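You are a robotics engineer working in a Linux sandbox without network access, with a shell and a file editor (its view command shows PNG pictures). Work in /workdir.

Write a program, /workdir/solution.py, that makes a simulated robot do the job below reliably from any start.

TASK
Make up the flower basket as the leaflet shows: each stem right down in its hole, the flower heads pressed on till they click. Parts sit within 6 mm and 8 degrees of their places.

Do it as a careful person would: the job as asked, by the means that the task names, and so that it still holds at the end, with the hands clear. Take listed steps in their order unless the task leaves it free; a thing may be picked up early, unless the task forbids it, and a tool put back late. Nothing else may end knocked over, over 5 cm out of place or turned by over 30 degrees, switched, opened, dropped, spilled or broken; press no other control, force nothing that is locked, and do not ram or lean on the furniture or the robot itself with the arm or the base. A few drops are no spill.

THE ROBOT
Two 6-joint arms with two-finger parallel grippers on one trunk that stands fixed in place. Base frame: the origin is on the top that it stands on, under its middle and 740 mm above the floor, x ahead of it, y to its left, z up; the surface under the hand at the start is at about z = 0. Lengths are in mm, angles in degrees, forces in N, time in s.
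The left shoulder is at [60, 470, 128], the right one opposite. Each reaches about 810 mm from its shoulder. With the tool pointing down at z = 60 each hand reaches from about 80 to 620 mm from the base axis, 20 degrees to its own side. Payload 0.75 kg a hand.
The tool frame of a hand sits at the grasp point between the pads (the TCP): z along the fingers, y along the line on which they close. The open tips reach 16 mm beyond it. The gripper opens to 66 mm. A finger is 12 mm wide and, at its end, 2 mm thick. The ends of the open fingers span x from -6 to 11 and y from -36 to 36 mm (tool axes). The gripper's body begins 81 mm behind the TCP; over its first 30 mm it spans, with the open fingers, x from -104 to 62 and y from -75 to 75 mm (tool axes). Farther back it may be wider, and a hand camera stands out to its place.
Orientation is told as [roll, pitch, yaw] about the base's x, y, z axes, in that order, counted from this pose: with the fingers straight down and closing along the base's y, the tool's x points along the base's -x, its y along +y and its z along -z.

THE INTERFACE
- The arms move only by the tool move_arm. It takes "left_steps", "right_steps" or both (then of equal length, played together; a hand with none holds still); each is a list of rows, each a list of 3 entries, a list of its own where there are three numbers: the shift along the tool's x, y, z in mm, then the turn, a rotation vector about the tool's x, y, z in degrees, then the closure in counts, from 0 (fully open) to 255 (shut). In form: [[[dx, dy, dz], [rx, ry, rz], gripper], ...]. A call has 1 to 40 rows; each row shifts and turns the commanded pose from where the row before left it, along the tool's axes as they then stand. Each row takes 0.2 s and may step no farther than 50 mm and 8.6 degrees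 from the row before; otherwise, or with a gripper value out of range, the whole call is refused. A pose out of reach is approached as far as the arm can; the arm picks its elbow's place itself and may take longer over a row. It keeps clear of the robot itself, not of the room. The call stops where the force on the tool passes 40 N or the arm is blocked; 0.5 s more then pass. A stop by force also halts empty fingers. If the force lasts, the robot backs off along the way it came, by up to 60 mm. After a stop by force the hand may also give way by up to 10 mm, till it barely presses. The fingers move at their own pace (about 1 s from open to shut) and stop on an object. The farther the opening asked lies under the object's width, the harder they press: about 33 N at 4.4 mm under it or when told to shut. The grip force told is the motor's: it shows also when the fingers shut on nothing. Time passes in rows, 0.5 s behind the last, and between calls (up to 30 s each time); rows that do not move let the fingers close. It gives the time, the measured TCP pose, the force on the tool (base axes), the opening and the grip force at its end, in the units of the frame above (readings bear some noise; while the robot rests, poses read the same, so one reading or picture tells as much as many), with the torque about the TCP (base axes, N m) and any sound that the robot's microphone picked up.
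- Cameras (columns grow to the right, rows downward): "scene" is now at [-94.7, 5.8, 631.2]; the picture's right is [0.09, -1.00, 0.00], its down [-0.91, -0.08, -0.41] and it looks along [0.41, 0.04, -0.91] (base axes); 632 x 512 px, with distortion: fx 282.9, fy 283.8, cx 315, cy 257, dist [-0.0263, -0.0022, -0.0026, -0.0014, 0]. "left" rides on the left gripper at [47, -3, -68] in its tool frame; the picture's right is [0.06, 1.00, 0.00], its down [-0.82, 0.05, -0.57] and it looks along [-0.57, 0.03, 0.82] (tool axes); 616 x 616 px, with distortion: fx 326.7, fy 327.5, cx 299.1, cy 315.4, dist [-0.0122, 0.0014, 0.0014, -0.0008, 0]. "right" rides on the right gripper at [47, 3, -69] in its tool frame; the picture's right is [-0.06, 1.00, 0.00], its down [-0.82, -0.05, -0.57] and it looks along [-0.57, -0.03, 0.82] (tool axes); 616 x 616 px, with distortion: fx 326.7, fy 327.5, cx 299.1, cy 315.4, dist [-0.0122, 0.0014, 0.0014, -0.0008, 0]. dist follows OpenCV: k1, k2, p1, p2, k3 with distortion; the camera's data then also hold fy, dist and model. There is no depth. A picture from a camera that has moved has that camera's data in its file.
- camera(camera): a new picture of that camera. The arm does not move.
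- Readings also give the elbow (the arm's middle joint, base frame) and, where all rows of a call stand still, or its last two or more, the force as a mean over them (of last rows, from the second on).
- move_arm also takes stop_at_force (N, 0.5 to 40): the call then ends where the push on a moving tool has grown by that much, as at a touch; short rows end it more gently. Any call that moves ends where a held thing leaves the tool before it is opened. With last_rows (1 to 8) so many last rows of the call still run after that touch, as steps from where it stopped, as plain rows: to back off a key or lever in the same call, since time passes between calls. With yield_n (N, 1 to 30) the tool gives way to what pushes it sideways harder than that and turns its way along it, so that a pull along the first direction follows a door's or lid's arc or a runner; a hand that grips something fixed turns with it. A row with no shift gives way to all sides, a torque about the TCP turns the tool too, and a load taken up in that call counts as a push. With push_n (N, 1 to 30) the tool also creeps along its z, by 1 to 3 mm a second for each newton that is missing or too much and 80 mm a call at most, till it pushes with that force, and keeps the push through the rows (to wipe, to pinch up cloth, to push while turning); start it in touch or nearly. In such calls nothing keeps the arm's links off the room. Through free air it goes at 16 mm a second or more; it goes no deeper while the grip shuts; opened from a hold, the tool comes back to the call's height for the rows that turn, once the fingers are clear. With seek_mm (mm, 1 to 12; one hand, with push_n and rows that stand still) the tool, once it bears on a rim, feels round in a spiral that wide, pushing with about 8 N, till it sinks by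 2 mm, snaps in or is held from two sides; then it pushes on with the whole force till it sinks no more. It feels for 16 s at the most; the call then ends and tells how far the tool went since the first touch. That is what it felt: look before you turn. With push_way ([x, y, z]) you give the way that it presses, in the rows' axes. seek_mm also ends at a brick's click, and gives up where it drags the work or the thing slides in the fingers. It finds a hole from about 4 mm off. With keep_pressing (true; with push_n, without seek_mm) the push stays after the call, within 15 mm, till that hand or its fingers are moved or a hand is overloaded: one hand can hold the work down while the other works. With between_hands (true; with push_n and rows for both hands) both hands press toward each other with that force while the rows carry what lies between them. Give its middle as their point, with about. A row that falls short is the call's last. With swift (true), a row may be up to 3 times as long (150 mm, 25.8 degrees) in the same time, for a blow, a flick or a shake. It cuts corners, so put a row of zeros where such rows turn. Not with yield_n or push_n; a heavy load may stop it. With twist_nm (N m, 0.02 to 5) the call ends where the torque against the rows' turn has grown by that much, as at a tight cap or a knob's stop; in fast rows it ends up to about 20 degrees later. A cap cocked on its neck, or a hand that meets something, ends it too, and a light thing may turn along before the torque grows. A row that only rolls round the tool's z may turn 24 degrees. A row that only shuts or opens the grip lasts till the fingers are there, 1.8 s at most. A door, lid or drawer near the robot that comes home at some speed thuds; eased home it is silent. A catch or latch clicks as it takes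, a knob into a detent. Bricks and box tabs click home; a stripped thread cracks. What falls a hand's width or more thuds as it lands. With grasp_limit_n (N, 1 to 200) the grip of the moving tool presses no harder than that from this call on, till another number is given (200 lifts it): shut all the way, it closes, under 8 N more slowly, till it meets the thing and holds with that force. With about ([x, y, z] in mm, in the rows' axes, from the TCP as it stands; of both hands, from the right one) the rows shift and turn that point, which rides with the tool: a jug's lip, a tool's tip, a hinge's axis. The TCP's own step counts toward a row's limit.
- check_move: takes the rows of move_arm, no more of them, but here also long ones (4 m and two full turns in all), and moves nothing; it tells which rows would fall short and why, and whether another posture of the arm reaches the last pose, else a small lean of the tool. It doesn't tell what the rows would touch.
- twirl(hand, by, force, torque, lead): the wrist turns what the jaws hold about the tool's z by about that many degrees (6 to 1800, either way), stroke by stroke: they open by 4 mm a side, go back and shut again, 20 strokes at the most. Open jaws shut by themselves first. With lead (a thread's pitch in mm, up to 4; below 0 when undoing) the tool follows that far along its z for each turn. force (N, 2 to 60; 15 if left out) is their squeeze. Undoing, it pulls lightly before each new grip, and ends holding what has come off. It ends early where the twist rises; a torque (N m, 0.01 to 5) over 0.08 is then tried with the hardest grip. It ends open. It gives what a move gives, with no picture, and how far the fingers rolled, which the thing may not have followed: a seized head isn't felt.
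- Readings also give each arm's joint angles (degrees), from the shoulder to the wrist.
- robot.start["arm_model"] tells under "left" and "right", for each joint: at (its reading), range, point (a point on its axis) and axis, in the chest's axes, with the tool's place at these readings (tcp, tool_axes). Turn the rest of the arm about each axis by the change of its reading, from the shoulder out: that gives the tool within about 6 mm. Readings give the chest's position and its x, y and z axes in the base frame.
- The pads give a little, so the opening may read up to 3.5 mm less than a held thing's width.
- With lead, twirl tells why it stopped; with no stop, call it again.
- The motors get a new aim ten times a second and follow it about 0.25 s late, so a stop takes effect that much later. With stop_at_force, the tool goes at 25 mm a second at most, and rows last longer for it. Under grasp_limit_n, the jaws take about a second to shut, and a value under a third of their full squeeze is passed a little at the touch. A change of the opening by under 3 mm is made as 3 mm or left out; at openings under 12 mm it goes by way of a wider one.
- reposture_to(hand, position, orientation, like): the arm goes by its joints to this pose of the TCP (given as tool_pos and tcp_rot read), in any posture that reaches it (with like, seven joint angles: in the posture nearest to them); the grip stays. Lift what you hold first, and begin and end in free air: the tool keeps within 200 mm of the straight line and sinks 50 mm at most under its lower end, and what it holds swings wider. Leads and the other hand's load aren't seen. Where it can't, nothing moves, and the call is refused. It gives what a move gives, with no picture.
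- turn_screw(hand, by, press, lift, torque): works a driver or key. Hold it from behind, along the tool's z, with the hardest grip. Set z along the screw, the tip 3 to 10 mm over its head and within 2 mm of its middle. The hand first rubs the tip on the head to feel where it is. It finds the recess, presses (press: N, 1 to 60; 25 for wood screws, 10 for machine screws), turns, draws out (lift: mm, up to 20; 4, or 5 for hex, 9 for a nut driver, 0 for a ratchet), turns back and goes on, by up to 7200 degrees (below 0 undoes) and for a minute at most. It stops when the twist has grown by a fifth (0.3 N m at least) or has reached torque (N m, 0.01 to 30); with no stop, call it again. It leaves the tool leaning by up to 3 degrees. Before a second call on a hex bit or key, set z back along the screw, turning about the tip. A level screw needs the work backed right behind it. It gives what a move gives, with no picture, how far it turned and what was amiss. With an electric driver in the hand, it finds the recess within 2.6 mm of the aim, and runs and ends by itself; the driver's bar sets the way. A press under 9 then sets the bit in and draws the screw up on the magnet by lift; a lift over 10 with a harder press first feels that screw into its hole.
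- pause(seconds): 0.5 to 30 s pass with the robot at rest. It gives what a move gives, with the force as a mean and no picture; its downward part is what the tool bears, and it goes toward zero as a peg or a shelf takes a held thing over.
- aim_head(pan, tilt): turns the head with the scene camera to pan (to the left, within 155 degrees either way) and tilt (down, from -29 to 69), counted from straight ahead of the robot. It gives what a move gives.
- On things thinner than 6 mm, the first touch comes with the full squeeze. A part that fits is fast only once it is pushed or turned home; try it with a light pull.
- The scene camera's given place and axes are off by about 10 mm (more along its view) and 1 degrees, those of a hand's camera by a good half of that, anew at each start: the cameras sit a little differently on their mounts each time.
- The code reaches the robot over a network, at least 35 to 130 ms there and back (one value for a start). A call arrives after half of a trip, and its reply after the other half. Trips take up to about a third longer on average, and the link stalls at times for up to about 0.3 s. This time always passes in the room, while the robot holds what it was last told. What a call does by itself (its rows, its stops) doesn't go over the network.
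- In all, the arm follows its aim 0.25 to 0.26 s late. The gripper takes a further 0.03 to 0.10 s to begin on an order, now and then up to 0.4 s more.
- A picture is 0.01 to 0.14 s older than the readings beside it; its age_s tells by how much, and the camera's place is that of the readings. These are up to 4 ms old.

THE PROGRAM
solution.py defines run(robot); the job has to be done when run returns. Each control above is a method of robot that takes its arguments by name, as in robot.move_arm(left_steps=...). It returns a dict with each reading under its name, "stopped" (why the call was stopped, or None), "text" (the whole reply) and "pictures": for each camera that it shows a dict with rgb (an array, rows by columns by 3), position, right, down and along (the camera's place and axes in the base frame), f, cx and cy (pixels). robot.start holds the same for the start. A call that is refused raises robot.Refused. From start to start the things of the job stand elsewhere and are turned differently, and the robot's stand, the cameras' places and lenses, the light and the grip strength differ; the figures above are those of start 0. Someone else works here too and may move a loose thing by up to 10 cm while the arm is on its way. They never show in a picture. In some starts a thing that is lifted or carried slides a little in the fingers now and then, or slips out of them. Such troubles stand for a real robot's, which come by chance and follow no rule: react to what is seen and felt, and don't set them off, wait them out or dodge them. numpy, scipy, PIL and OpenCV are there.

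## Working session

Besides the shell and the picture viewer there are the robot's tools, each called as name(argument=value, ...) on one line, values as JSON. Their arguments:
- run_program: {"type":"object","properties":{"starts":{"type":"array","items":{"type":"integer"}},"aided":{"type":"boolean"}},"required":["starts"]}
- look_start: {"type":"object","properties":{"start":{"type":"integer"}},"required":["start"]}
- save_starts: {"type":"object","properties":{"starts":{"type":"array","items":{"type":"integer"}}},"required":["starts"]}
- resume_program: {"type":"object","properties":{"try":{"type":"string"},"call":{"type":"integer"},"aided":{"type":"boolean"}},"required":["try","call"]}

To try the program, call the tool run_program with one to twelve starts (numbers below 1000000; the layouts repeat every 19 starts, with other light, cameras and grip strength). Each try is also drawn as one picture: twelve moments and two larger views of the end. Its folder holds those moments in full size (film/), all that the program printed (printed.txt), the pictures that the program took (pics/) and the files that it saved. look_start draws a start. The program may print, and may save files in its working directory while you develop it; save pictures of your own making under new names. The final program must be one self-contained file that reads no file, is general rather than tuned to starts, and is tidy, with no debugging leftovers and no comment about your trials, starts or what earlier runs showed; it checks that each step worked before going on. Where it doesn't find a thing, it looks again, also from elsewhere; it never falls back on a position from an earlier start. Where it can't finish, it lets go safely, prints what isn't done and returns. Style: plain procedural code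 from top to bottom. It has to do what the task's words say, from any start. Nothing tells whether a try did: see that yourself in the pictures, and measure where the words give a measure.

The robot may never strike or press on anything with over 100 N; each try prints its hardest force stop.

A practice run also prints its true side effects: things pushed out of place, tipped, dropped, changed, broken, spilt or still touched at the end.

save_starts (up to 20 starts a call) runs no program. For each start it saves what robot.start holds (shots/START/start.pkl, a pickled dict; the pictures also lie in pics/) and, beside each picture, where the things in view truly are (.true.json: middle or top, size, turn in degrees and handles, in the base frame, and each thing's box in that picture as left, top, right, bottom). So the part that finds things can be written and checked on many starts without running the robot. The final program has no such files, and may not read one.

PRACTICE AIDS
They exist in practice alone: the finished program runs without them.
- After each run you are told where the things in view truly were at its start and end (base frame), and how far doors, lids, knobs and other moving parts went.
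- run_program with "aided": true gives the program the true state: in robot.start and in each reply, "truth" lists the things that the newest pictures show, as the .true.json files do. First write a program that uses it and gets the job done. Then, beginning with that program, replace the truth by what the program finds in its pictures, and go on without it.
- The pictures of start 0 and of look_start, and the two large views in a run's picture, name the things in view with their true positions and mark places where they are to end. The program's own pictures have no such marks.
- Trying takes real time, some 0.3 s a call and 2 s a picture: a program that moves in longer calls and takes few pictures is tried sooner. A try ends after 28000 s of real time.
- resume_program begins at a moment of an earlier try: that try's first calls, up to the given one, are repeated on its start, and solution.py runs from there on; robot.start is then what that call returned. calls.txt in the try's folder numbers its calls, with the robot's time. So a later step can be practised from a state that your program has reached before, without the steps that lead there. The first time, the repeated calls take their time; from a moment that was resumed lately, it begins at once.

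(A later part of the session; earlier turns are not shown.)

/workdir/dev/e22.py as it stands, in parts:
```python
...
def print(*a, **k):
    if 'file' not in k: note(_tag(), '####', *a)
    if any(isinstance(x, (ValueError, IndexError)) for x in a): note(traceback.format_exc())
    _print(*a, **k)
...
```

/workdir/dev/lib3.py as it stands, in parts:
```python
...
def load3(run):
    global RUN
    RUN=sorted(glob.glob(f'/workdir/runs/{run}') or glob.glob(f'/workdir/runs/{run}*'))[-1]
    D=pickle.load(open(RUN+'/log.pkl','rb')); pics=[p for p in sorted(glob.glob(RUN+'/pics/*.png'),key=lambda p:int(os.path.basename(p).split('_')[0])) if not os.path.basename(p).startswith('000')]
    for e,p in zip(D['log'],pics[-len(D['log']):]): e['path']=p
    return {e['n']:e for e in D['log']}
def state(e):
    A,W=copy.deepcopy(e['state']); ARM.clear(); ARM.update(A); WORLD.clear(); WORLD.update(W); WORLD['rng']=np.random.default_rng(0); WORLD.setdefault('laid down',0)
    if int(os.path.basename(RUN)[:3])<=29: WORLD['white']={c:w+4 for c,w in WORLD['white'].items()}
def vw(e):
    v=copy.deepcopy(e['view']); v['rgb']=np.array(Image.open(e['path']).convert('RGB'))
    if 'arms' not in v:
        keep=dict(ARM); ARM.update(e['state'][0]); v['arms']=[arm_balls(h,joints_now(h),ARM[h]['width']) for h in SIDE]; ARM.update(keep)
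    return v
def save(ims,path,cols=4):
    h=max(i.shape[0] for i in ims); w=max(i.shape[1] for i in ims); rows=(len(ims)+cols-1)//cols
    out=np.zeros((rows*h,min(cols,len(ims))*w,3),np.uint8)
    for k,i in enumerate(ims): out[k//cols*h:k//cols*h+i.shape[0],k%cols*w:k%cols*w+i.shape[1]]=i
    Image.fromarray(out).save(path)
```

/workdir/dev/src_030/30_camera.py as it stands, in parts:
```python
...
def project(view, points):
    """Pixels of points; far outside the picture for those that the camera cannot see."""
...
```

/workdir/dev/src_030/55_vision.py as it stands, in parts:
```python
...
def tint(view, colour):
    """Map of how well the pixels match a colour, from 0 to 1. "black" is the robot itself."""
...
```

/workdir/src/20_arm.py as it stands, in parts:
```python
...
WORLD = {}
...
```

```bash
cd /workdir && cat src/70_survey.py src/80_job.py
```

```text
# ---------------------------------------------------------------- getting to know the table

# Heading from the shoulder's line, slant and distance of the calibration views, with the tool's roll.
CALIBRATION_VIEWS = [(0, 38, 290, 0), (-35, 46, 260, 0), (-30, 34, 215, 15), (0, 30, 210, 0), (30, 38, 215, -15),
                     (25, 50, 230, 0), (0, 46, 195, 0)]
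HEAD_AIMS = [(0, 62), (-12, 56), (12, 56), (0, 68)]


def rest_arms(robot):
    for hand in sorted(SIDE, key=lambda hand: -tool_now(hand)[2, 3]):
        travel(robot, hand, rest_joints(hand))


def rests_on(kind, part):
    """Whether a part stands or lies on a piece of furniture."""
    return distance_to([WORLD[kind]], middle(part) * [1, 1, 0] + 2 * UP) < 0


def carry_along(kind, pose):
    """Gives a piece of furniture a new pose. The parts that rest on it go with it."""
    move = pose @ inverse(WORLD[kind]["pose"])
    for part in WORLD["parts"]:
        if rests_on(kind, part) and not is_held(part):
            part["pose"] = move @ part["pose"]
    WORLD[kind]["pose"] = pose


def overview(robot):
    """Looks over the table with the arms out of the way, and marks the furniture that is new or moved."""
    rest_arms(robot)
    WORLD["scene"] = look(robot, "scene")
    for kind in FURNITURE:
        pose, worth = find_furniture(kind, [WORLD["scene"]])
        if kind not in WORLD:
            if worth > 0.4:
                WORLD[kind] = {"kind": kind, "pose": pose, "seen": pose, "in doubt": True}
        elif has_moved(kind, [WORLD["scene"]], pose):
            move = shift(origin(pose) - origin(WORLD[kind]["seen"])) if kind == "basket" else \
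                pose @ inverse(WORLD[kind]["seen"])
            carry_along(kind, move @ WORLD[kind]["pose"])
            WORLD[kind].update({"seen": pose, "in doubt": True})


def has_moved(kind, views, pose, doubt=1):
    """Whether the views, taken together, speak for a pose rather than the one that the thing was last seen in."""
    seen = WORLD[kind]["seen"]
    gain = len(views) * (furniture_score(kind, views, pose) - furniture_score(kind, views, seen))
    return gain > 0.2 * doubt and norm(origin(pose) - origin(seen)) > 15


def notice_basket_moved(views, doubt):
    views = [mark_explained(dict(view)) for view in views]
    if has_moved("basket", views, find_furniture("basket", views, WORLD["basket"]["seen"])[0], doubt):
        WORLD["basket"]["in doubt"] = True
        raise Trouble("the basket has been moved")


def calibration_series(robot, hand):
    """Views of the empty basket from several sides."""
    target, views = place(WORLD["basket"]["pose"], HOLES[0]), []
    aside, steeper, farther = grid([0, 12, -12], [0, 6, 12, 18], np.arange(0, 130, 10.0))
    for heading, slant, distance, roll in CALIBRATION_VIEWS:
        heading = bearing(target - SHOULDER[hand]) + SIDE[hand] * heading
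        tools = aimed(hand, target, heading + aside, slant - steeper, distance + farther, 21) @ turn(2, roll)
        joints = joints_for(hand, tools)
        floor = 185 if hand == "right" else 110
        roomy = clearance(hand, joints, FULL_OPENING, furniture(), floor=floor) > 12
        if roomy.any():
            travel(robot, hand, joints[np.argmax(roomy)])
            views.append(look(robot, hand))
    travel(robot, hand, rest_joints(hand))
    return views


def calibrate(robot):
    """Finds the joints' offsets and the hand cameras' mounts from the basket's holes and the fingers' outlines."""
    views, outlines, first, WORLD["basket"]["in doubt"] = [], {}, None, False
    for hand in SIDE:
        series = calibration_series(robot, hand)
        outlines[hand] = finger_outline(series)
        for view in series:
            pixels = hole_pixels(view)
            pose, pairs = match_holes(view, pixels, origin(WORLD["basket"]["pose"]), 7, (0.8, 1.2))
            if len(pairs) >= 6:
                first = pose if first is None else first
                thirds = round(wrap(basket_values(pose)[2] - basket_values(first)[2]) / 120)
                spots, holes = np.transpose(pairs)
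                view["holes"] = np.where(holes == 0, 0, (holes - 1) // 3 * 3 + 1 + (holes - 1 + thirds) % 3)
                view["spots"] = pixels[spots]
                views.append(view)
    overview(robot)
    if WORLD["basket"]["in doubt"] or min(sum(view["camera"] == hand for view in views) for hand in SIDE) < 4:
        raise Trouble("the basket's holes were not seen well enough")
    pose, miss = fit_calibration(first, views, outlines)
    for hand in SIDE:
        ARM[hand]["calibration"] *= miss < 0.5
        resync(hand)
    if miss >= 0.5:
        raise Trouble("the cameras could not be calibrated")
    WORLD["basket"]["pose"] = pose


def fit_furniture(kind, views, reach, spread, slack=None):
    """Fits the basket, the rack or the tray to hand views."""
    thing = WORLD[kind]
    before = thing["pose"]
    fit([(thing, before, spread)], views, reach, slack)
    after, thing["pose"] = thing["pose"], before
    carry_along(kind, after)


def match_basket(views):
    """The basket's pose, turned as little as will make its empty holes and the parts in it match the views."""
    pose, spots = WORLD["basket"]["pose"], [hole_pixels(view) for view in views]

    def score(poses):
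        total = sum(likeness(part["kind"], poses @ inverse(pose) @ part["pose"], views, buried(part))
                    for part in set_parts())
        for view, pixels in zip(views, spots):
            gaps = norm(project(view, place(poses, empty_holes()))[:, :, None] - pixels)
            total = total + (1 - gaps.min(-1, initial=9) / 9).sum(1) / len(views)
        return total - 0.008 * angle_between(poses[:, :3, 0], pose[:3, 0])

    return climb(score, pose @ turn(2, np.arange(-180, 180, 3.0)), ON_TABLE * 3, rounds=4)[0]


def survey(robot, kind):
    """Looks closely at the basket, the rack or the tray, and at the parts that stand in it. Returns the views."""
    thing = WORLD[kind]
    views = inspect(robot, middle(thing) + 15 * UP, 3 if kind == "rack" else 2, (290, 330), 185)
    pose, worth = find_furniture(kind, views, thing["pose"], 35)
    if worth < 0.2:
        raise Trouble("the " + kind + " is not where it was")
    carry_along(kind, pose)
    if kind == "basket":
        carry_along(kind, match_basket(views))
    fit_furniture(kind, views, 7, ON_TABLE * 6)
    gather_standing(kind, views)
    thing["in doubt"] = False
    return views


def correct_head(scene):
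    """Finds the scene camera's true pose from the furniture that the hands have located."""
    known = [WORLD[kind] for kind in ("basket", "rack", "tray")]
    offset = np.mean([origin(thing["pose"]) - origin(thing["seen"]) for thing in known], 0)
    scene["pose"] = shift(offset) @ scene["pose"]
    fit([(thing, thing["pose"], np.zeros(6)) for thing in known], [scene], 16, [np.r_[12, 12, 16, 1, 1, 1.0]])
    WORLD["head_error"] = inverse(scene["given"]) @ scene["pose"]
    for kind in FURNITURE:
        WORLD[kind]["seen"] = find_furniture(kind, [scene])[0]
    WORLD["leaflet"]["pose"] = WORLD["leaflet"]["seen"]
    WORLD["walls"] = find_walls(scene)


def missing(kind):
    return len(SLOTS[kind][1]) - len(parts_of(kind))


def gather_standing(holder, views):
    """Notes the parts that the views show standing in their slots in the rack or the tray."""
    for kind, (where, slots) in SLOTS.items():
        for x, y in slots * (where == holder):
            pose = WORLD[where]["pose"] @ shift([x, y, SLOT_LEVEL])
            seen = [view for view in views if in_picture(view, project(view, origin(pose)), 15)]
            part = missing(kind) and len(seen) > 1 and standing_at(kind, pose, seen)
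            if part:
                WORLD["parts"].append(part)


def gather_seated(kind, views, near):
    """Notes the parts that the views show standing in their places in the basket, near a point."""
    for hole in open_holes(kind):
        seat = seat_of(kind, hole)
        wanted = views and missing(kind) and norm((origin(seat) - near)[:2]) < 60
        part = wanted and standing_at(kind, seat, views, 0.75)
        if part:
            WORLD["parts"].append(part)


def stray_places(scene, kind):
    """Places where the scene camera sees a part's colour that nothing known accounts for, the largest first."""
    mark_explained(scene)
    mask = (tint(scene, MAIN_SPOT[kind][1]) > 0.6) & (scene["explained"] == 0)
    labels, _ = ndimage.label(ndimage.binary_dilation(mask, iterations=2))
    places = []
    for label in np.argsort(-np.bincount(labels[mask]))[:25]:
        pixels = np.argwhere(mask & (labels == label))[:, ::-1]
        if len(pixels) <= 4:
            break
        line = np.concatenate([at_height(scene, pixels.mean(0), z) for z in np.arange(260, 9, -5.0)])
        if distance_to([WORLD["leaflet"]], line).min() > 2:
            spot = line[np.argmax((distance_to(furniture(), line) < 10) | (line[:, 2] < 11))]
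            if 60 < spot[0] < WORLD["walls"][0] and WORLD["walls"][1] < spot[1] < 640:
                places.append(spot)
    return places


def hiding_places():
    """Places that the scene camera sees badly."""
    return [place(WORLD[kind]["pose"], [x, y, 15]) if kind != "basket" else origin(WORLD[kind]["pose"]) + [x, y, 40]
            for kind, x, y in (("basket", 90, 0), ("rack", 0, 110), ("basket", -20, 0), ("rack", 90, 0),
                               ("rack", -90, 0), ("tray", 0, 0), ("leaflet", 20, -240), ("leaflet", 20, 240))] \
        + [np.array([150.0, y, 15]) for y in (-300, -120, 120, 300)]


def seek(robot, kind, views=(), places=()):
    """Looks for the missing parts of a kind: in views at hand, at given places, where the scene camera sees
    something, and last where it cannot see."""
    tried, hunch = [], views and search(kind, views)
    while missing(kind):
        strays = stray_places(WORLD["scene"], kind)
        leads = ([middle(hunch)] if hunch else []) + list(places) + strays[:3] + hiding_places() + strays[3:]
        lead = next((lead for lead in leads if all(norm(lead - old) > 35 for old in tried)), None)
        if lead is None:
            return
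        tried.append(lead)
        floor = max(150 if missing("lily") else 110, basket_top() + 20)
        views = inspect(robot, lead, 3, (200, 250, 300, 340), floor)
        gather_seated(kind, views, lead)
        hunch = views and missing(kind) and search(kind, views)
        if hunch and hunch["worth"] < 1.55 and norm(middle(hunch) - lead) < 70:
            hunch = search(kind, views[:2] + inspect(robot, middle(hunch), 3, (200, 250, 300), floor))
        if hunch and hunch["worth"] > 1.15 and norm(middle(hunch) - lead) < 70:
            WORLD["parts"].append(hunch)
            hunch = missing(kind) and search(kind, views)


def prepare(robot):
    """Calibrates the cameras and finds the furniture and all the parts."""
    WORLD["white"] = {camera: table_white(make_view(camera, picture))
                      for camera, picture in robot.start["pictures"].items()}
    WORLD["walls"] = 900.0, -580.0
    for pan, tilt in HEAD_AIMS:
        take_readings(robot.aim_head(pan=pan, tilt=tilt))
        overview(robot)
        if len(furniture()) == len(FURNITURE):
            break
    else:
        raise Trouble("the " + next(kind for kind in FURNITURE if kind not in WORLD) + " is not to be seen")
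    calibrate(robot)
    WORLD["parts"] = []
    views = {kind: survey(robot, kind) for kind in ("tray", "rack")}
    overview(robot)
    if any(WORLD[kind]["in doubt"] for kind in ("basket", "tray", "rack")):
        raise Trouble("something has been moved")
    correct_head(WORLD["scene"])
    for kind in sorted(SLOTS, key=lambda kind: kind != "lily"):
        if missing(kind):
            seek(robot, kind, views[SLOTS[kind][0]])


# ---------------------------------------------------------------- taking and letting go

EMPTY_GRIP = 1.5
GENTLE_SQUEEZE = 15


def forget(part):
    """Strikes a part that is not where it was thought to be, so that it is looked for again."""
    WORLD["parts"] = [other for other in WORLD["parts"] if other is not part]
    WORLD["lost at"] = np.r_[middle(part)[:2], min(middle(part)[2], 60)]


def make_room(robot, hand, postures):
    """Sends the other arm away if it is near to where this one is to go."""
    other = OTHER[hand]
    if gap_to_balls(*arm_balls(hand, np.array(postures), FULL_OPENING), balls_now(other)).min() < 25:
        travel(robot, other, rest_joints(other), False)


def withdraw(robot, hand):
    """Draws the hand straight out of a tight place: upward if it holds something, else the way with most room."""
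    aim = ARM[hand]["aim"]
    tool = tool_at(hand, aim)
    shares = np.array([1.0] if ARM[hand]["holds"] else [0.5, 0, 1, -0.25])[:, None]
    ways = unit(shares * UP - (1 - shares) * axis_of(tool))
    tools = shift(ways[:, None] * np.arange(8, 57, 8.0)[:, None]) @ tool
    room = clearance(hand, joints_for(hand, tools, aim), ARM[hand]["width"], standing_things(),
                     other=balls_now(OTHER[hand]))
    best = np.argmax(np.minimum(room, 10).min(1) + np.clip(room, -5, 10).mean(1))
    move_straight(robot, hand, tools[best, max(np.sum(room[best] > -99) - 1, 0)], 8)


def come_to(robot, hand, point, target, tolerance, tries):
    """Nudges a point of the tool till it is at a target, or the hand bears on something."""
    for _ in range(tries):
        miss = target - place(tool_now(hand), point)
        if norm(miss[:2]) < tolerance and abs(miss[2]) < 2 or ARM[hand]["force"][2] > 12:
            break
        nudge(robot, hand, point, target)


def pick_up(robot, grip):
    hand, part, arm = grip["hand"], grip["part"], ARM[grip["hand"]]
    part["failed"] = part.get("failed", []) + [grip["hold"][:3]]
    joints = passage(hand, stations((part["pose"] @ grip["tool"])[None], (0, 55), [APPROACH]), 0, [])[0][0]
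    make_room(robot, hand, joints)
    set_opening(robot, hand, grip["opening"])
    travel(robot, hand, joints[2])
    if settle_at_rest(part, [look(robot, hand)]) < 0.45:
        forget(part)
        raise Trouble("the " + part["kind"] + " is not where it was")
    tool, pads = part["pose"] @ grip["tool"], place(inverse(grip["tool"]), grip["height"] * UP)
    tool = shift(sunk_by(tool, grip["width"] + 11, place(tool, pads)) * UP) @ tool
    for back, step, tolerance in ((22, 7, 2.0), (0, 4, 1.5)):
        move_straight(robot, hand, tool @ shift(-back * UP), step)
        come_to(robot, hand, pads, place(tool, pads - back * UP), tolerance, 2)
    seen = inverse(tool_now(hand)) @ part["pose"]
    if part["kind"] in STEM_OF:
        set_opening(robot, hand, 0, GENTLE_SQUEEZE)
    if not grip["narrowest"] < set_opening(robot, hand, 0) < grip["width"] + 4:
        set_opening(robot, hand, grip["opening"])
        withdraw(robot, hand)
        forget(part)
        raise Trouble("the " + part["kind"] + " was not gripped as planned")
    centred = along(place(seen, grip["height"] * UP) * [1, 0, 1], axis_of(seen) * [1, 0, 1])
< truncated lines 320-338 >
...np.array([1, 2, 3]), -UP)):
            return
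        load += 3
    relax(robot, hand, load)


def let_go(robot, hand, pose):
    """Leaves the held part at a pose."""
    arm = ARM[hand]
    set_opening(robot, hand, arm["grip"]["width"] + RELEASE_PLAY)
    arm["holds"]["pose"], arm["holds"] = pose, None
    withdraw(robot, hand)


def lay_down(robot, hand):
    """Lays the held part on the table, to be taken anew."""
    arm, part = ARM[hand], ARM[hand]["holds"]
    way = way_to_lay(hand, part["kind"], arm["in hand"], arm["grip"]["width"])
    if way["worth"] < HOPELESS:
        raise Trouble("there is no way to put the " + part["kind"] + " down")
    make_room(robot, hand, [way["down"], way["above"]])
    travel(robot, hand, way["above"])
    move_straight(robot, hand, tool_at(hand, way["down"]), 5)
    relax(robot, hand)
    let_go(robot, hand, tool_now(hand) @ arm["in hand"])
    forget(part)
    WORLD["laid down"] += 1


# ---------------------------------------------------------------- setting a part in its place

CAMERA_SLACK = np.r_[4, 4, 4, 0.6, 0.6, 0.6]


def shows(view, points, things):
    """Whether a view has points in plain sight."""
    pixels = project(view, points)
    return (in_picture(view, pixels, 12) & ~hidden(view, points, things)
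            & (sample(cv2.blur(tint(view, "black"), (15, 15)), pixels) < 0.6)).all()


def watch(robot, hand, kind, targets, things, postures, headings):
    """A view of targets by the hand that is not at work, from the side that adds most to the headings that they
    have been seen from. The postures are those that the working arm needs room for."""
    worker, target = OTHER[hand], targets.mean(0)
    points, radii = arm_balls(worker, np.array(postures), FULL_OPENING, load_of(worker))
    needed = points.reshape(-1, 3), np.tile(radii, len(postures))
    joints, eyes = viewpoints(hand, target, [56, 66, 76] if kind in STEM_OF else [40, 50, 60], [170, 215, 280], needed)
    if not len(joints):
        raise Trouble("there is no room to watch from")
    sight = free_sight(eyes, targets, things, arm_balls(worker, ARM[worker]["aim"], ARM[worker]["width"]))
    backdrop = free_sight(2 * target - eyes, targets[1:] - 8 * UP, parts_of("leaf sprig")) * (kind in STEM_OF)
    apart = np.min([abs(np.sin(np.radians(bearing(target - eyes) - heading))) for heading in headings], axis=0)
    effort = 0.03 * norm(eyes - target) + 0.02 * norm(joints - ARM[hand]["aim"])
    worth = 2.5 * np.minimum(sight, 4) + 0.6 * backdrop.clip(0) + 12 * apart - effort + WORLD["rng"].random(len(eyes))
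    if ARM[hand]["closure"]:
        set_opening(robot, hand, FULL_OPENING)
    travel_to_best(robot, hand, joints, worth)
    return look(robot, hand)


def tie_to_basket(views):
    """Fits the basket to the first view, and the cameras of the other views to the basket."""
    slack, pose = [np.zeros(6)] + [CAMERA_SLACK] * (len(views) - 1), WORLD["basket"]["pose"]
    carry_along("basket", shift(-origin(pose) * UP) @ pose)
    fit_furniture("basket", views, 6, np.r_[4, 4, 1.5, 0, 0, 2], slack)
    return slack


def measure(robot, hand, way, close):
    """Finds where the held part and its place are, as the holding hand has it: roughly, or closely from two sides."""
    arm, part = ARM[hand], ARM[hand]["holds"]
    own, scene, part["pose"] = look(robot, hand), look(robot, "scene"), tool_now(hand) @ arm["in hand"]
    notice_basket_moved([scene, own], arm["tries"])
    kind, support = part["kind"], support_of(part["kind"], way["hole"])
    targets = np.array([origin(part["pose"]), place(seat_of(kind, way["hole"]), (engagement(kind) + 2) * UP)])
    things, views = standing_things(support if kind in STEM_OF else None), [own]
    headings = [bearing(targets[0] - origin(own["pose"]))]
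    plain = shows(own, targets[1:], things + [part])
    for count in range(2 if close and not plain else 1):
        views.append(watch(robot, OTHER[hand], kind, targets, things, [arm["aim"], way["down"]], headings))
        headings = headings[:plain + count] + [bearing(targets[0] - origin(views[-1]["pose"]))]
    notice_basket_moved([scene] + views[:2], arm["tries"])
    slack = tie_to_basket(views)
    if kind in STEM_OF and settle_at_rest(support, views, 1.5) < 0.35:
        support["pose"] = seat_of(support["kind"], way["hole"])
        if close:
            WORLD["basket"]["in doubt"] = True
            raise Trouble("the " + support["kind"] + " is not where it was set")
    expected = tool_now(hand) @ arm["in hand"]
    pads = tool_now(hand) @ shift(place(arm["in hand"], arm["grip"]["height"] * UP))
    spread = np.r_[2.5, 2, 2.5, [7 if close else 1.5] * 3] if kind in STEM_OF else np.r_[3, 1, 3, 2.5, 5, 2.5]
    for doubt in (1, 3, 8):
        part["pose"] = expected
        if settle(part, views, pads, doubt * spread) > (0.6 if kind in STEM_OF else 0.5):
            break
    else:
        raise Trouble("the " + kind + " is not seen in the fingers")
    priors = [(part, pads, doubt * spread), (support, shift(targets[1]), np.r_[2, 2, 1.5, 0, 0, 0.5])]
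    fit(priors, views, 2.5, slack, expected)
    arm["in hand"] = inverse(tool_now(hand)) @ part["pose"]


def line_up(robot, hand, hole, gap):
    """Holds the part in line with its place, a gap short of it."""
    kind, tool = ARM[hand]["holds"]["kind"], tool_now(hand)
    pose, seat = tool @ ARM[hand]["in hand"], seat_of(kind, hole)
    axes = axis_of(pose), axis_of(seat)
    righting = twist(np.r_[STILL, angle_between(*axes) * unit(np.cross(*axes))])
    foot = place(seat, (engagement(kind) + gap) * UP)
    move_straight(robot, hand, shift(foot) @ righting @ shift(-origin(pose)) @ tool, 8)


def height_over(hand, hole):
    """How far the held part is from being right home."""
    seat = seat_of(ARM[hand]["holds"]["kind"], hole)
    return origin(inverse(seat) @ tool_now(hand) @ ARM[hand]["in hand"])[2]


def lower(robot, hand, hole, height):
    way = (height - height_over(hand, hole)) * axis_of(seat_of(ARM[hand]["holds"]["kind"], hole))
    move_straight(robot, hand, shift(way) @ tool_at(hand, ARM[hand]["aim"]), 3.5)


def enter(robot, hand, hole):
    """Starts the held part into its hole or onto its peg. The arm is soft, so it stays behind if the part misses."""
    kind = ARM[hand]["holds"]["kind"]
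    line_up(robot, hand, hole, 6)
    come_to(robot, hand, origin(ARM[hand]["in hand"]), place(seat_of(kind, hole), (engagement(kind) + 3) * UP), 0.6, 8)
    if height_over(hand, hole) > engagement(kind) + 12:
        WORLD["basket"]["in doubt"] = True
        raise Trouble("something is in the way of the " + kind)
    lower(robot, hand, hole, engagement(kind) - (9 if kind in STEM_OF else 12))
    return height_over(hand, hole) < engagement(kind) - (3.5 if kind in STEM_OF else 5.5)


def hover(robot, hand):
    """Brings the held part upright over its place, above all that is in the basket.
    Returns the way to set it, or None if it has to be taken another way."""
    arm, part = ARM[hand], ARM[hand]["holds"]
    for _ in range(3):
        way = way_to_put(hand, part["kind"], arm["in hand"], arm["grip"]["width"])
        if way["hole"] is None or way["worth"] < HOPELESS:
            return None
        make_room(robot, hand, [way["down"], way["above"]])
        travel(robot, hand, way["above"])
        measure(robot, hand, way, False)
        if angle_between(axis_of(part["pose"]), UP) < 7:
            break
    return way


def shown_in_place(part, views):
    """Whether views show a part that has been set still in its place."""
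    before = part["pose"]
    agreed = settle(part, views, before @ shift(engagement(part["kind"]) * UP), [1.5, 1.5, 3, 2, 2, 0])
    if agreed > 0.4 and at_seat(part, part["hole"]):
        return True
    part["pose"] = before
    return False


def stays_put(robot, part, views):
    """Whether a part that has been set is in its place. If the views leave doubt, it is looked at from elsewhere."""
    if shown_in_place(part, views):
        return True
    views = inspect(robot, place(part["pose"], MAIN_SPOT[part["kind"]][0] * UP), 3, (190, 230, 270), basket_top() + 10)
    tie_to_basket(views)
    part["pose"] = seat_of(part["kind"], part["hole"])
    return shown_in_place(part, views)


def set_in_place(robot, hand, way):
    part, hole, snaps = ARM[hand]["holds"], way["hole"], WORLD["snaps"]
    kind = part["kind"]
    for _ in range(4):
        line_up(robot, hand, hole, 10 if kind in STEM_OF else 16)
        measure(robot, hand, way, True)
        if enter(robot, hand, hole) or WORLD["snaps"] > snaps:
            break
    else:
        WORLD["basket"]["in doubt"] = True
        raise Trouble("the " + kind + " does not go in")
    if kind in STEM_OF:
        press(robot, hand, 21, lambda: WORLD["snaps"] > snaps)
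    else:
        lower(robot, hand, hole, -2)
        press(robot, hand, 21, lambda: height_over(hand, hole) < 3)
    part.update(hole=hole, clicked=WORLD["snaps"] > snaps, presses=0)
    let_go(robot, hand, seat_of(kind, hole))
    views = [look(robot, hand), look(robot, OTHER[hand])]
    tie_to_basket(views)
    WORLD["laid down"] = 0
    if not stays_put(robot, part, views):
        forget(part)
        raise Trouble("the " + kind + " did not stay in its place")


def press_home(robot, part):
    """Presses a head that has not clicked yet with the fingertips."""
    part["presses"] += 1
    tips, snaps, ways = np.array([6.0, 0, 16]), WORLD["snaps"], []
    heading, lean = grid(np.arange(-180, 180, 10.0), [10, 20, 30, 40])
    for hand in SIDE:
        tools = shift(place(part["pose"], LENGTH[part["kind"]] * UP)) @ pointing(heading, lean) @ shift(-tips)
        joints, worth = passage(hand, stations(tools, (0, 12, 45)), 8, standing_things(part))
        best = np.argmax(worth - 0.1 * lean)
        ways.append((worth[best] - 0.1 * lean[best], hand, joints[best]))
    worth, hand, joints = max(ways, key=lambda way: way[0])
    if worth < HOPELESS:
        raise Trouble("there is no room to press the " + part["kind"])
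    make_room(robot, hand, joints)
    travel(robot, hand, joints[2])
    set_opening(robot, hand, 8)
    if settle(part, [look(robot, hand)], part["pose"], [3, 3, 1, 1, 1, 0]) < 0.4:
        WORLD["basket"]["in doubt"] = True
        raise Trouble("the " + part["kind"] + " is not where it was set")
    top = place(part["pose"], LENGTH[part["kind"]] * UP)
    move_straight(robot, hand, tool_at(hand, joints[1]), 8)
    come_to(robot, hand, tips, top + 5 * UP, 1.0, 4)
    move_straight(robot, hand, shift(-10 * UP) @ tool_at(hand, ARM[hand]["aim"]), 3)
    press(robot, hand, 30, lambda: WORLD["snaps"] > snaps)
    part["clicked"] = WORLD["snaps"] > snaps
    move_straight(robot, hand, tool_at(hand, joints[2]), 8)


# ---------------------------------------------------------------- the job

MOST_STEPS = 140
MOST_TROUBLES = 8


def check_basket(robot):
    """Looks at all that has been set and strikes what is not in its place. Returns whether all is well."""
    views = inspect(robot, middle(WORLD["basket"]) + 70 * UP, 3, (230, 270, 310), basket_top() + 10)
    tie_to_basket(views)
    count = len(set_parts())
    bearers = [support_of(part["kind"], part["hole"]) for part in set_parts()]
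    for part in set_parts():
        if all(part is not bearer for bearer in bearers) and not stays_put(robot, part, views):
            forget(part)
    return len(set_parts()) == count


def take_stock(robot):
    """Frees the hands, and finds again what has been moved, dropped or laid down."""
    for hand, arm in ARM.items():
        part = arm["holds"]
        if part and set_opening(robot, hand, 0) < EMPTY_GRIP:
            part["pose"], arm["holds"] = tool_now(hand) @ arm["in hand"], None
            forget(part)
        if clearance(hand, arm["aim"], arm["width"], standing_things(), load_of(hand)) < 8:
            withdraw(robot, hand)
    overview(robot)
    disturbed = WORLD["basket"]["in doubt"]
    for kind in ("basket", "tray", "rack"):
        if WORLD[kind]["in doubt"]:
            survey(robot, kind)
    if disturbed and set_parts():
        check_basket(robot)
    for kind in ORDER:
        if missing(kind) and open_holes(kind):
            seek(robot, kind, places=[WORLD["lost at"]] if "lost at" in WORLD else [])
        for part in loose_parts(kind):
            for hole in open_holes(kind):
                if at_seat(part, hole):
                    clicks = sum(other["clicked"] for other in set_parts())
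                    part.update(hole=hole, pose=seat_of(kind, hole), presses=0,
                                clicked=kind in STEM_OF and WORLD["snaps"] > clicks)


def unpressed():
    return [part for part in set_parts() if part["kind"] in STEM_OF and not part["clicked"]]


def take_step(robot):
    """Does the next thing that the leaflet asks for. Returns whether the basket is finished."""
    for hand, arm in ARM.items():
        if arm["holds"]:
            arm["tries"] += 1
            way = arm["tries"] < 4 and hover(robot, hand)
            if way:
                set_in_place(robot, hand, way)
            else:
                lay_down(robot, hand)
                take_stock(robot)
            return False
    for part in unpressed():
        if part["presses"] < 3:
            press_home(robot, part)
            return False
    for kind in ORDER:
        if open_holes(kind):
            if not loose_parts(kind):
                raise Trouble("a " + kind + " is not to be found")
            pick_up(robot, choose_grip(kind))
            return False
    if not check_basket(robot):
        raise Trouble("a part has left its place")
    return True


def finish(robot):
    """Lets go of what is still held, takes the hands away and tells what is not done."""
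    try:
        for hand, arm in ARM.items():
            if arm["holds"]:
                withdraw(robot, hand)
                lay_down(robot, hand)
        rest_arms(robot)
    except Trouble as trouble:
        print("Not done: the hands could not be cleared away:", trouble)
    for kind in ORDER:
        left = len(SLOTS[kind][1]) - sum("hole" in part for part in parts_of(kind))
        if left:
            print(f"Not done: {left} x {kind} not in the basket")
    for part in unpressed():
        print(f"Not done: a {part['kind']} was not heard to click")


def run(robot):
    wake(robot)
    prepared, unsure, troubles, most_set = False, False, 0, 0
    for _ in range(MOST_STEPS):
        try:
            if not prepared:
                prepare(robot)
            elif unsure:
                take_stock(robot)
            prepared, unsure = True, False
            if take_step(robot):
                break
        except (Trouble, robot.Refused, ValueError, IndexError) as trouble:
            print("Trouble:", trouble)
            troubles, unsure = troubles + 1, True
        if len(set_parts()) > most_set:
            troubles, most_set = 0, len(set_parts())
        if troubles == MOST_TROUBLES:
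            break
    finish(robot)
```

```bash
cd /workdir && ls runs/039_start2013 | head; head -120 runs/039_start2013/notes.txt | cut -c1-220
```

```text
calls.txt
film
film.png
log.pkl
notes.txt
pics
printed.txt
solution.py
[35 t32] > survey tray
[40 t40] > survey rack
[49 t57] > seek leaf sprig
[49 t57] search leaf sprig [376.84 -20.94  42.5 ] tilt 179.4 worth 1.69  cpu 1.8
[55 t67] settle 0.02 leaf sprig [343.24   2.55  65.95] tilt 0.1  
[55 t67] search leaf sprig [379.39 -22.64  44.59] tilt 178.9 worth 1.72  cpu 1.7
[61 t78] search leaf sprig [ 280.1  -318.23   42.03] tilt 80.1 worth 1.72  cpu 1.7
[61 t78] search leaf sprig [ 346.41 -266.12    9.22] tilt 79.5 worth 1.54  cpu 1.8
[69 t90] search leaf sprig [ 346.73 -266.77    9.13] tilt 79.3 worth 1.68  cpu 1.8
[69 t90] > seek long stem
[69 t90] search long stem [ 250.5  -185.97   68.7 ] tilt 178.4 worth 0.87  
[81 t106] search long stem [ 250.17 -185.49   56.41] tilt 0.5 worth 1.00  
[87 t114] search long stem [ 250.35 -185.46   66.45] tilt 177.6 worth 0.94  cpu 2.3
[95 t128] settle 0.15 long stem [268.3   49.36  76.42] tilt 1.1  
[101 t135] settle 0.18 long stem [269.7   48.76  76.44] tilt 1.3  
[101 t135] settle 0.11 long stem [257.99 -11.35  76.5 ] tilt 0.6  
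[107 t143] settle 0.10 long stem [315.94   9.09  76.5 ] tilt 0.0  
[107 t143] search long stem [436.07 -71.28  68.44] tilt 150.6 worth 1.02  
[114 t154] search long stem [332.65 508.81  40.14] tilt 107.3 worth 1.17  
[129 t188] search long stem [ 249.98 -187.28   58.7 ] tilt 0.0 worth 1.05  
[136 t200] settle 0.08 long stem [269.5  47.2  76.5] tilt 0.0  
[136 t200] settle 0.15 long stem [259.09 -11.89  76.14] tilt 0.5  
[136 t200] settle 0.27 long stem [315.74   9.66  76.75] tilt 0.6  
[136 t200] search long stem [407.23 -69.57  62.14] tilt 127.9 worth 1.09  
[183 t284] search long stem [ 248.84 -183.59   61.74] tilt 179.5 worth 1.04  cpu 1.6
[192 t297] search long stem [ 250.84 -183.11   53.74] tilt 2.8 worth 0.94  cpu 1.6
[206 t316] search long stem [214.54 536.15  30.84] tilt 113.9 worth 1.09  
[221 t342] settle 0.08 long stem [259.29 -12.26  76.5 ] tilt 0.6  
[221 t342] prepare leaf sprig [379.39 -22.64  44.59] tilt 178.9; leaf sprig [ 280.1  -318.23   42.03] tilt 80.1; leaf sprig [ 346.73 -266.77    9.13] tilt 79.3 n=15 walls (np.float64(680.0), np.float64(-584.0)) basket [2
[221 t342] choose_grip == leaf sprig [ 280.1  -318.23   42.03] tilt 80.1 hold ['right', 65.0, 60.0, 12.5] worth -1.6 open 37 lean 23 
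[225 t350] settle 0.89 leaf sprig [ 281.81 -315.99   42.26] tilt 80.8  
[229 t358] pick_up width 20.7 
[233 t362] #### Trouble: the basket has been moved
[233 t362] > take_stock 
[236 t365] > survey basket
[240 t370] > seek long stem
[246 t375] search long stem [ 252.69 -185.75   58.86] tilt 1.3 worth 1.53  
[264 t404] settle 0.15 long stem [268.2   49.5   76.41] tilt 1.2  
[264 t404] search long stem [398.38  65.85  71.39] tilt 124.7 worth 0.98  
[270 t411] search long stem [ 253.35 -183.     62.9 ] tilt 17.3 worth 1.17  
[276 t418] settle 0.15 long stem [270.57  46.79  76.47] tilt 0.4  
[276 t418] settle 0.14 long stem [258.94 -11.83  76.48] tilt 0.4  
[276 t418] search long stem [416.22 -93.92  90.29] tilt 115.1 worth 1.06  
[282 t425] search long stem [430.   -72.28  70.93] tilt 150.9 worth 1.17  
[288 t430] search long stem [ 471.14 -142.03   41.33] tilt 47.9 worth 1.10  cpu 2.0
[302 t453] settle 0.15 long stem [317.41  11.05  76.49] tilt 0.5  
[302 t453] search long stem [245.22  86.84  41.29] tilt 135.4 worth 0.94  
[311 t468] search long stem [ 392.32 -230.62   61.78] tilt 4.4 worth 0.89  
[318 t478] search long stem [ 245.69 -190.72   57.15] tilt 7.5 worth 1.13  cpu 1.9
[325 t491] settle 0.07 long stem [270.64  47.71  76.5 ] tilt 0.1  
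[325 t491] settle 0.16 long stem [258.47 -11.76  76.22] tilt 0.6  
[325 t491] settle 0.28 long stem [316.39   9.87  77.01] tilt 0.4  
[333 t518] search long stem [ 291.6  -288.    119.63] tilt 146.1 worth 0.94  
[346 t539] search long stem [ 252.33 -184.96   57.79] tilt 0.3 worth 1.44  
[352 t549] search long stem [410.62 136.23  77.  ] tilt 124.8 worth 0.96  
[366 t568] search long stem [ 450.65 -292.6    71.3 ] tilt 174.9 worth 1.02  
[389 t610] search long stem [ 153.07 -329.83   94.49] tilt 165.2 worth 0.91  
[396 t628] search long stem [ 180.52 -410.87  123.37] tilt 131.2 worth 0.85  
[403 t643] search long stem [ 248.74 -172.     57.91] tilt 23.3 worth 1.08  
[410 t659] search long stem [ 252.55 -184.71   58.54] tilt 0.4 worth 1.41  
[428 t685] search long stem [ 251.72 -184.9    58.07] tilt 0.0 worth 1.17  
[435 t695] search long stem [ 249.72 -178.94   70.29] tilt 156.7 worth 1.23  
[447 t709] settle 0.14 long stem [271.85  47.86  76.8 ] tilt 1.4  
[453 t718] settle 0.14 long stem [258.61 -12.52  76.45] tilt 0.7  
[453 t718] search long stem [308.33  74.53  61.75] tilt 117.6 worth 0.86  
[465 t735] settle 0.85 leaf sprig [339.9    6.06 136.21] tilt 1.6  
[465 t735] measure foot in seat [ 4.77  0.84 67.87] tilt 1.1 in hand [58.94  0.88 47.1 ] basket [283.69  12.4    1.75] width 20.3 
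[465 t735] hover hole 9 worth 7.2 q [ 78.4   47.47  60.07 -59.21  88.04 109.15] 
[472 t740] settle 0.91 leaf sprig [343.67   2.85 115.41] tilt 1.5  
[472 t740] measure foot in seat [-0.48 -0.43 48.81] tilt 0.4 in hand [57.6   1.12 48.47] basket [284.61  11.87   2.21] width 20.3 
[480 t750] come_to miss [ 0.2   0.17 -1.16] 
[481 t752] lower to 21.0: [-1.12 -0.05 23.38] F [0.4 2.7 3.1] 
[482 t754] lower to -2: [-0.13 -1.01  0.79] F [-1.2 -3.1  5.9] 
[483 t756] relax load 0.0 snaps 0 
[487 t759] settle 0.85 leaf sprig [344.59   3.87  67.44] tilt 0.3  
[487 t759] choose_grip == leaf sprig [ 346.73 -266.77    9.13] tilt 79.3 hold ['right', 29.0, 80.0, 12.5] worth -8.4 open 15.8 lean 24 cpu 2.7
[492 t769] settle 0.95 leaf sprig [ 346.93 -267.28    9.63] tilt 80.0  
[496 t776] pick_up width 3.1 
[496 t776] > lay_down 
[499 t782] relax load 0 snaps 0 
[501 t786] > take_stock 
[504 t790] > seek leaf sprig
[511 t800] search leaf sprig [ 402.58 -492.71    6.8 ] tilt 81.2 worth 1.51  
[517 t809] search leaf sprig [ 402.26 -492.44    7.24] tilt 80.4 worth 1.56  cpu 2.0
[517 t809] > seek long stem
[531 t826] search long stem [ 251.28 -187.71   55.71] tilt 2.5 worth 1.09  
[539 t835] search long stem [ 250.41 -185.49   54.52] tilt 0.9 worth 1.02  
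[547 t848] settle 0.15 long stem [267.88  49.2   76.66] tilt 1.4  
[547 t848] search long stem [413.53 -97.8   55.25] tilt 128.5 worth 1.06  
[562 t870] settle 0.16 long stem [270.82  46.92  76.64] tilt 0.9  
[562 t870] settle 0.14 long stem [259.33 -11.89  76.76] tilt 0.0  
[568 t879] settle 0.15 long stem [313.64   6.7   76.84] tilt 0.5  
[568 t879] search long stem [430.59 -65.06  62.85] tilt 138.3 worth 0.87  
[575 t889] search long stem [325.12 543.6   29.19] tilt 75.8 worth 1.19  
[590 t922] search long stem [ 249.99 -186.86   55.58] tilt 179.7 worth 1.21  
[597 t934] settle 0.11 long stem [269.35  47.4   76.79] tilt 0.2  
[597 t934] settle 0.09 long stem [259.42 -10.95  76.86] tilt 0.7  
[597 t934] settle 0.24 long stem [315.82   4.93  76.77] tilt 0.7  
[597 t934] search long stem [ 411.96 -105.82   68.19] tilt 143.9 worth 1.08  
[613 t969] search long stem [ 251.69 -184.43   57.58] tilt 0.8 worth 1.01  
[650 t1024] search long stem [ 252.   -183.77   55.65] tilt 178.6 worth 1.15  
[663 t1042] search long stem [306.53 513.4   48.49] tilt 117.6 worth 1.00  
[682 t1068] settle 0.08 long stem [259.49 -12.35  76.76] tilt 0.9  
[682 t1068] search long stem [ 252.61 -184.44   64.29] tilt 179.1 worth 1.06  
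[688 t1075] search long stem [ 250.51 -185.     56.49] tilt 1.2 worth 1.32  
[695 t1082] search long stem [ 250.48 -184.95   55.07] tilt 0.2 worth 1.08  
[695 t1082] choose_grip == leaf sprig [ 402.26 -492.44    7.24] tilt 80.4 hold ['right', 65.0, 40.0, 12.5] worth 1.1 open 37 lean 42 
[699 t1091] settle 0.91 leaf sprig [ 403.17 -492.33    7.4 ] tilt 80.9  
[703 t1099] pick_up width 20.7 
[710 t1112] settle 0.91 leaf sprig [259.95  69.57 171.58] tilt 1.2  
[710 t1112] measure foot in seat [ -0.46   0.89 104.21] tilt 1.3 in hand [42.33 -0.11 62.44] basket [283.72  15.24   0.63] width 20.7 
[710 t1112] hover hole 7 worth 8.9 q [69.36 23.2  92.5   2.02 24.3  -2.83] 
[715 t1116] settle 0.91 leaf sprig [262.74  73.07 117.4 ] tilt 1.1  
[715 t1116] measure foot in seat [-0.02 -0.08 51.13] tilt 1.1 in hand [42.12 -0.85 60.74] basket [284.01  14.43   0.12] width 20.7 
[723 t1125] come_to miss [ 0.13 -0.42  1.2 ] 
[724 t1126] lower to 21.0: [ 4.09 -4.46 33.64] F [1.3 2.8 9.9] 
[729 t1129] settle 0.92 leaf sprig [262.6   70.1  111.76] tilt 2.5  
[729 t1129] measure foot in seat [-2.32  1.82 45.41] tilt 2.6 in hand [45.14  0.61 59.89] basket [283.65  13.91   0.21] width 20.7 
[737 t1138] come_to miss [0.01 0.55 1.23] 
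[738 t1140] lower to 21.0: [ 0.06 -1.41 24.4 ] F [0.6 1.7 3.8] 
```

```bash
cd /workdir && cat > dev/t1.py <<'EOF'
exec(open('/workdir/dev/lib3.py').read())
L=load3('039_start2013')
ns=[n for n in L if 40<=n<=49 or 70<=n<=87]
print([(n,L[n]['view']['camera']) for n in ns])
ims=[]
for n in ns[:8]:
    e=L[n]; state(e); v=vw(e)
    p=project(v,np.array([252,-184,59.]))
    print(n,v['camera'],p,WORLD['white'][v['camera']])
    x,y=p.round().astype(int)
    x=np.clip(x,110,v['rgb'].shape[1]-110); y=np.clip(y,110,v['rgb'].shape[0]-110)
    c=v['rgb'][y-110:y+110,x-110:x+110]
    t=(tint(v,'pine')*255).astype(np.uint8)[y-110:y+110,x-110:x+110]
    ims.append(cv2.resize(c,None,fx=2,fy=2,interpolation=cv2.INTER_CUBIC)); ims.append(cv2.resize(np.dstack([t]*3),None,fx=2,fy=2))
save(ims,'/workdir/dev/a.png',4)
EOF
python dev/t1.py
```

```text
[(40, 'left'), (43, 'right'), (45, 'right'), (47, 'right'), (49, 'scene'), (71, 'right'), (73, 'right'), (75, 'right'), (77, 'right'), (79, 'right'), (81, 'right'), (83, 'right'), (85, 'right'), (87, 'right')]
40 left [-999. -999.] [160.06 160.92 148.36]
43 right [334.34 228.  ] [128.48 130.14 117.79]
45 right [306.73 206.24] [128.48 130.14 117.79]
47 right [287.03 245.64] [128.48 130.14 117.79]
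49 scene [401.25 243.23] [132.45 144.15 138.37]
71 right [300.94 204.47] [128.48 130.14 117.79]
73 right [307.14 208.69] [128.48 130.14 117.79]
75 right [307.83 199.28] [128.48 130.14 117.79]
```

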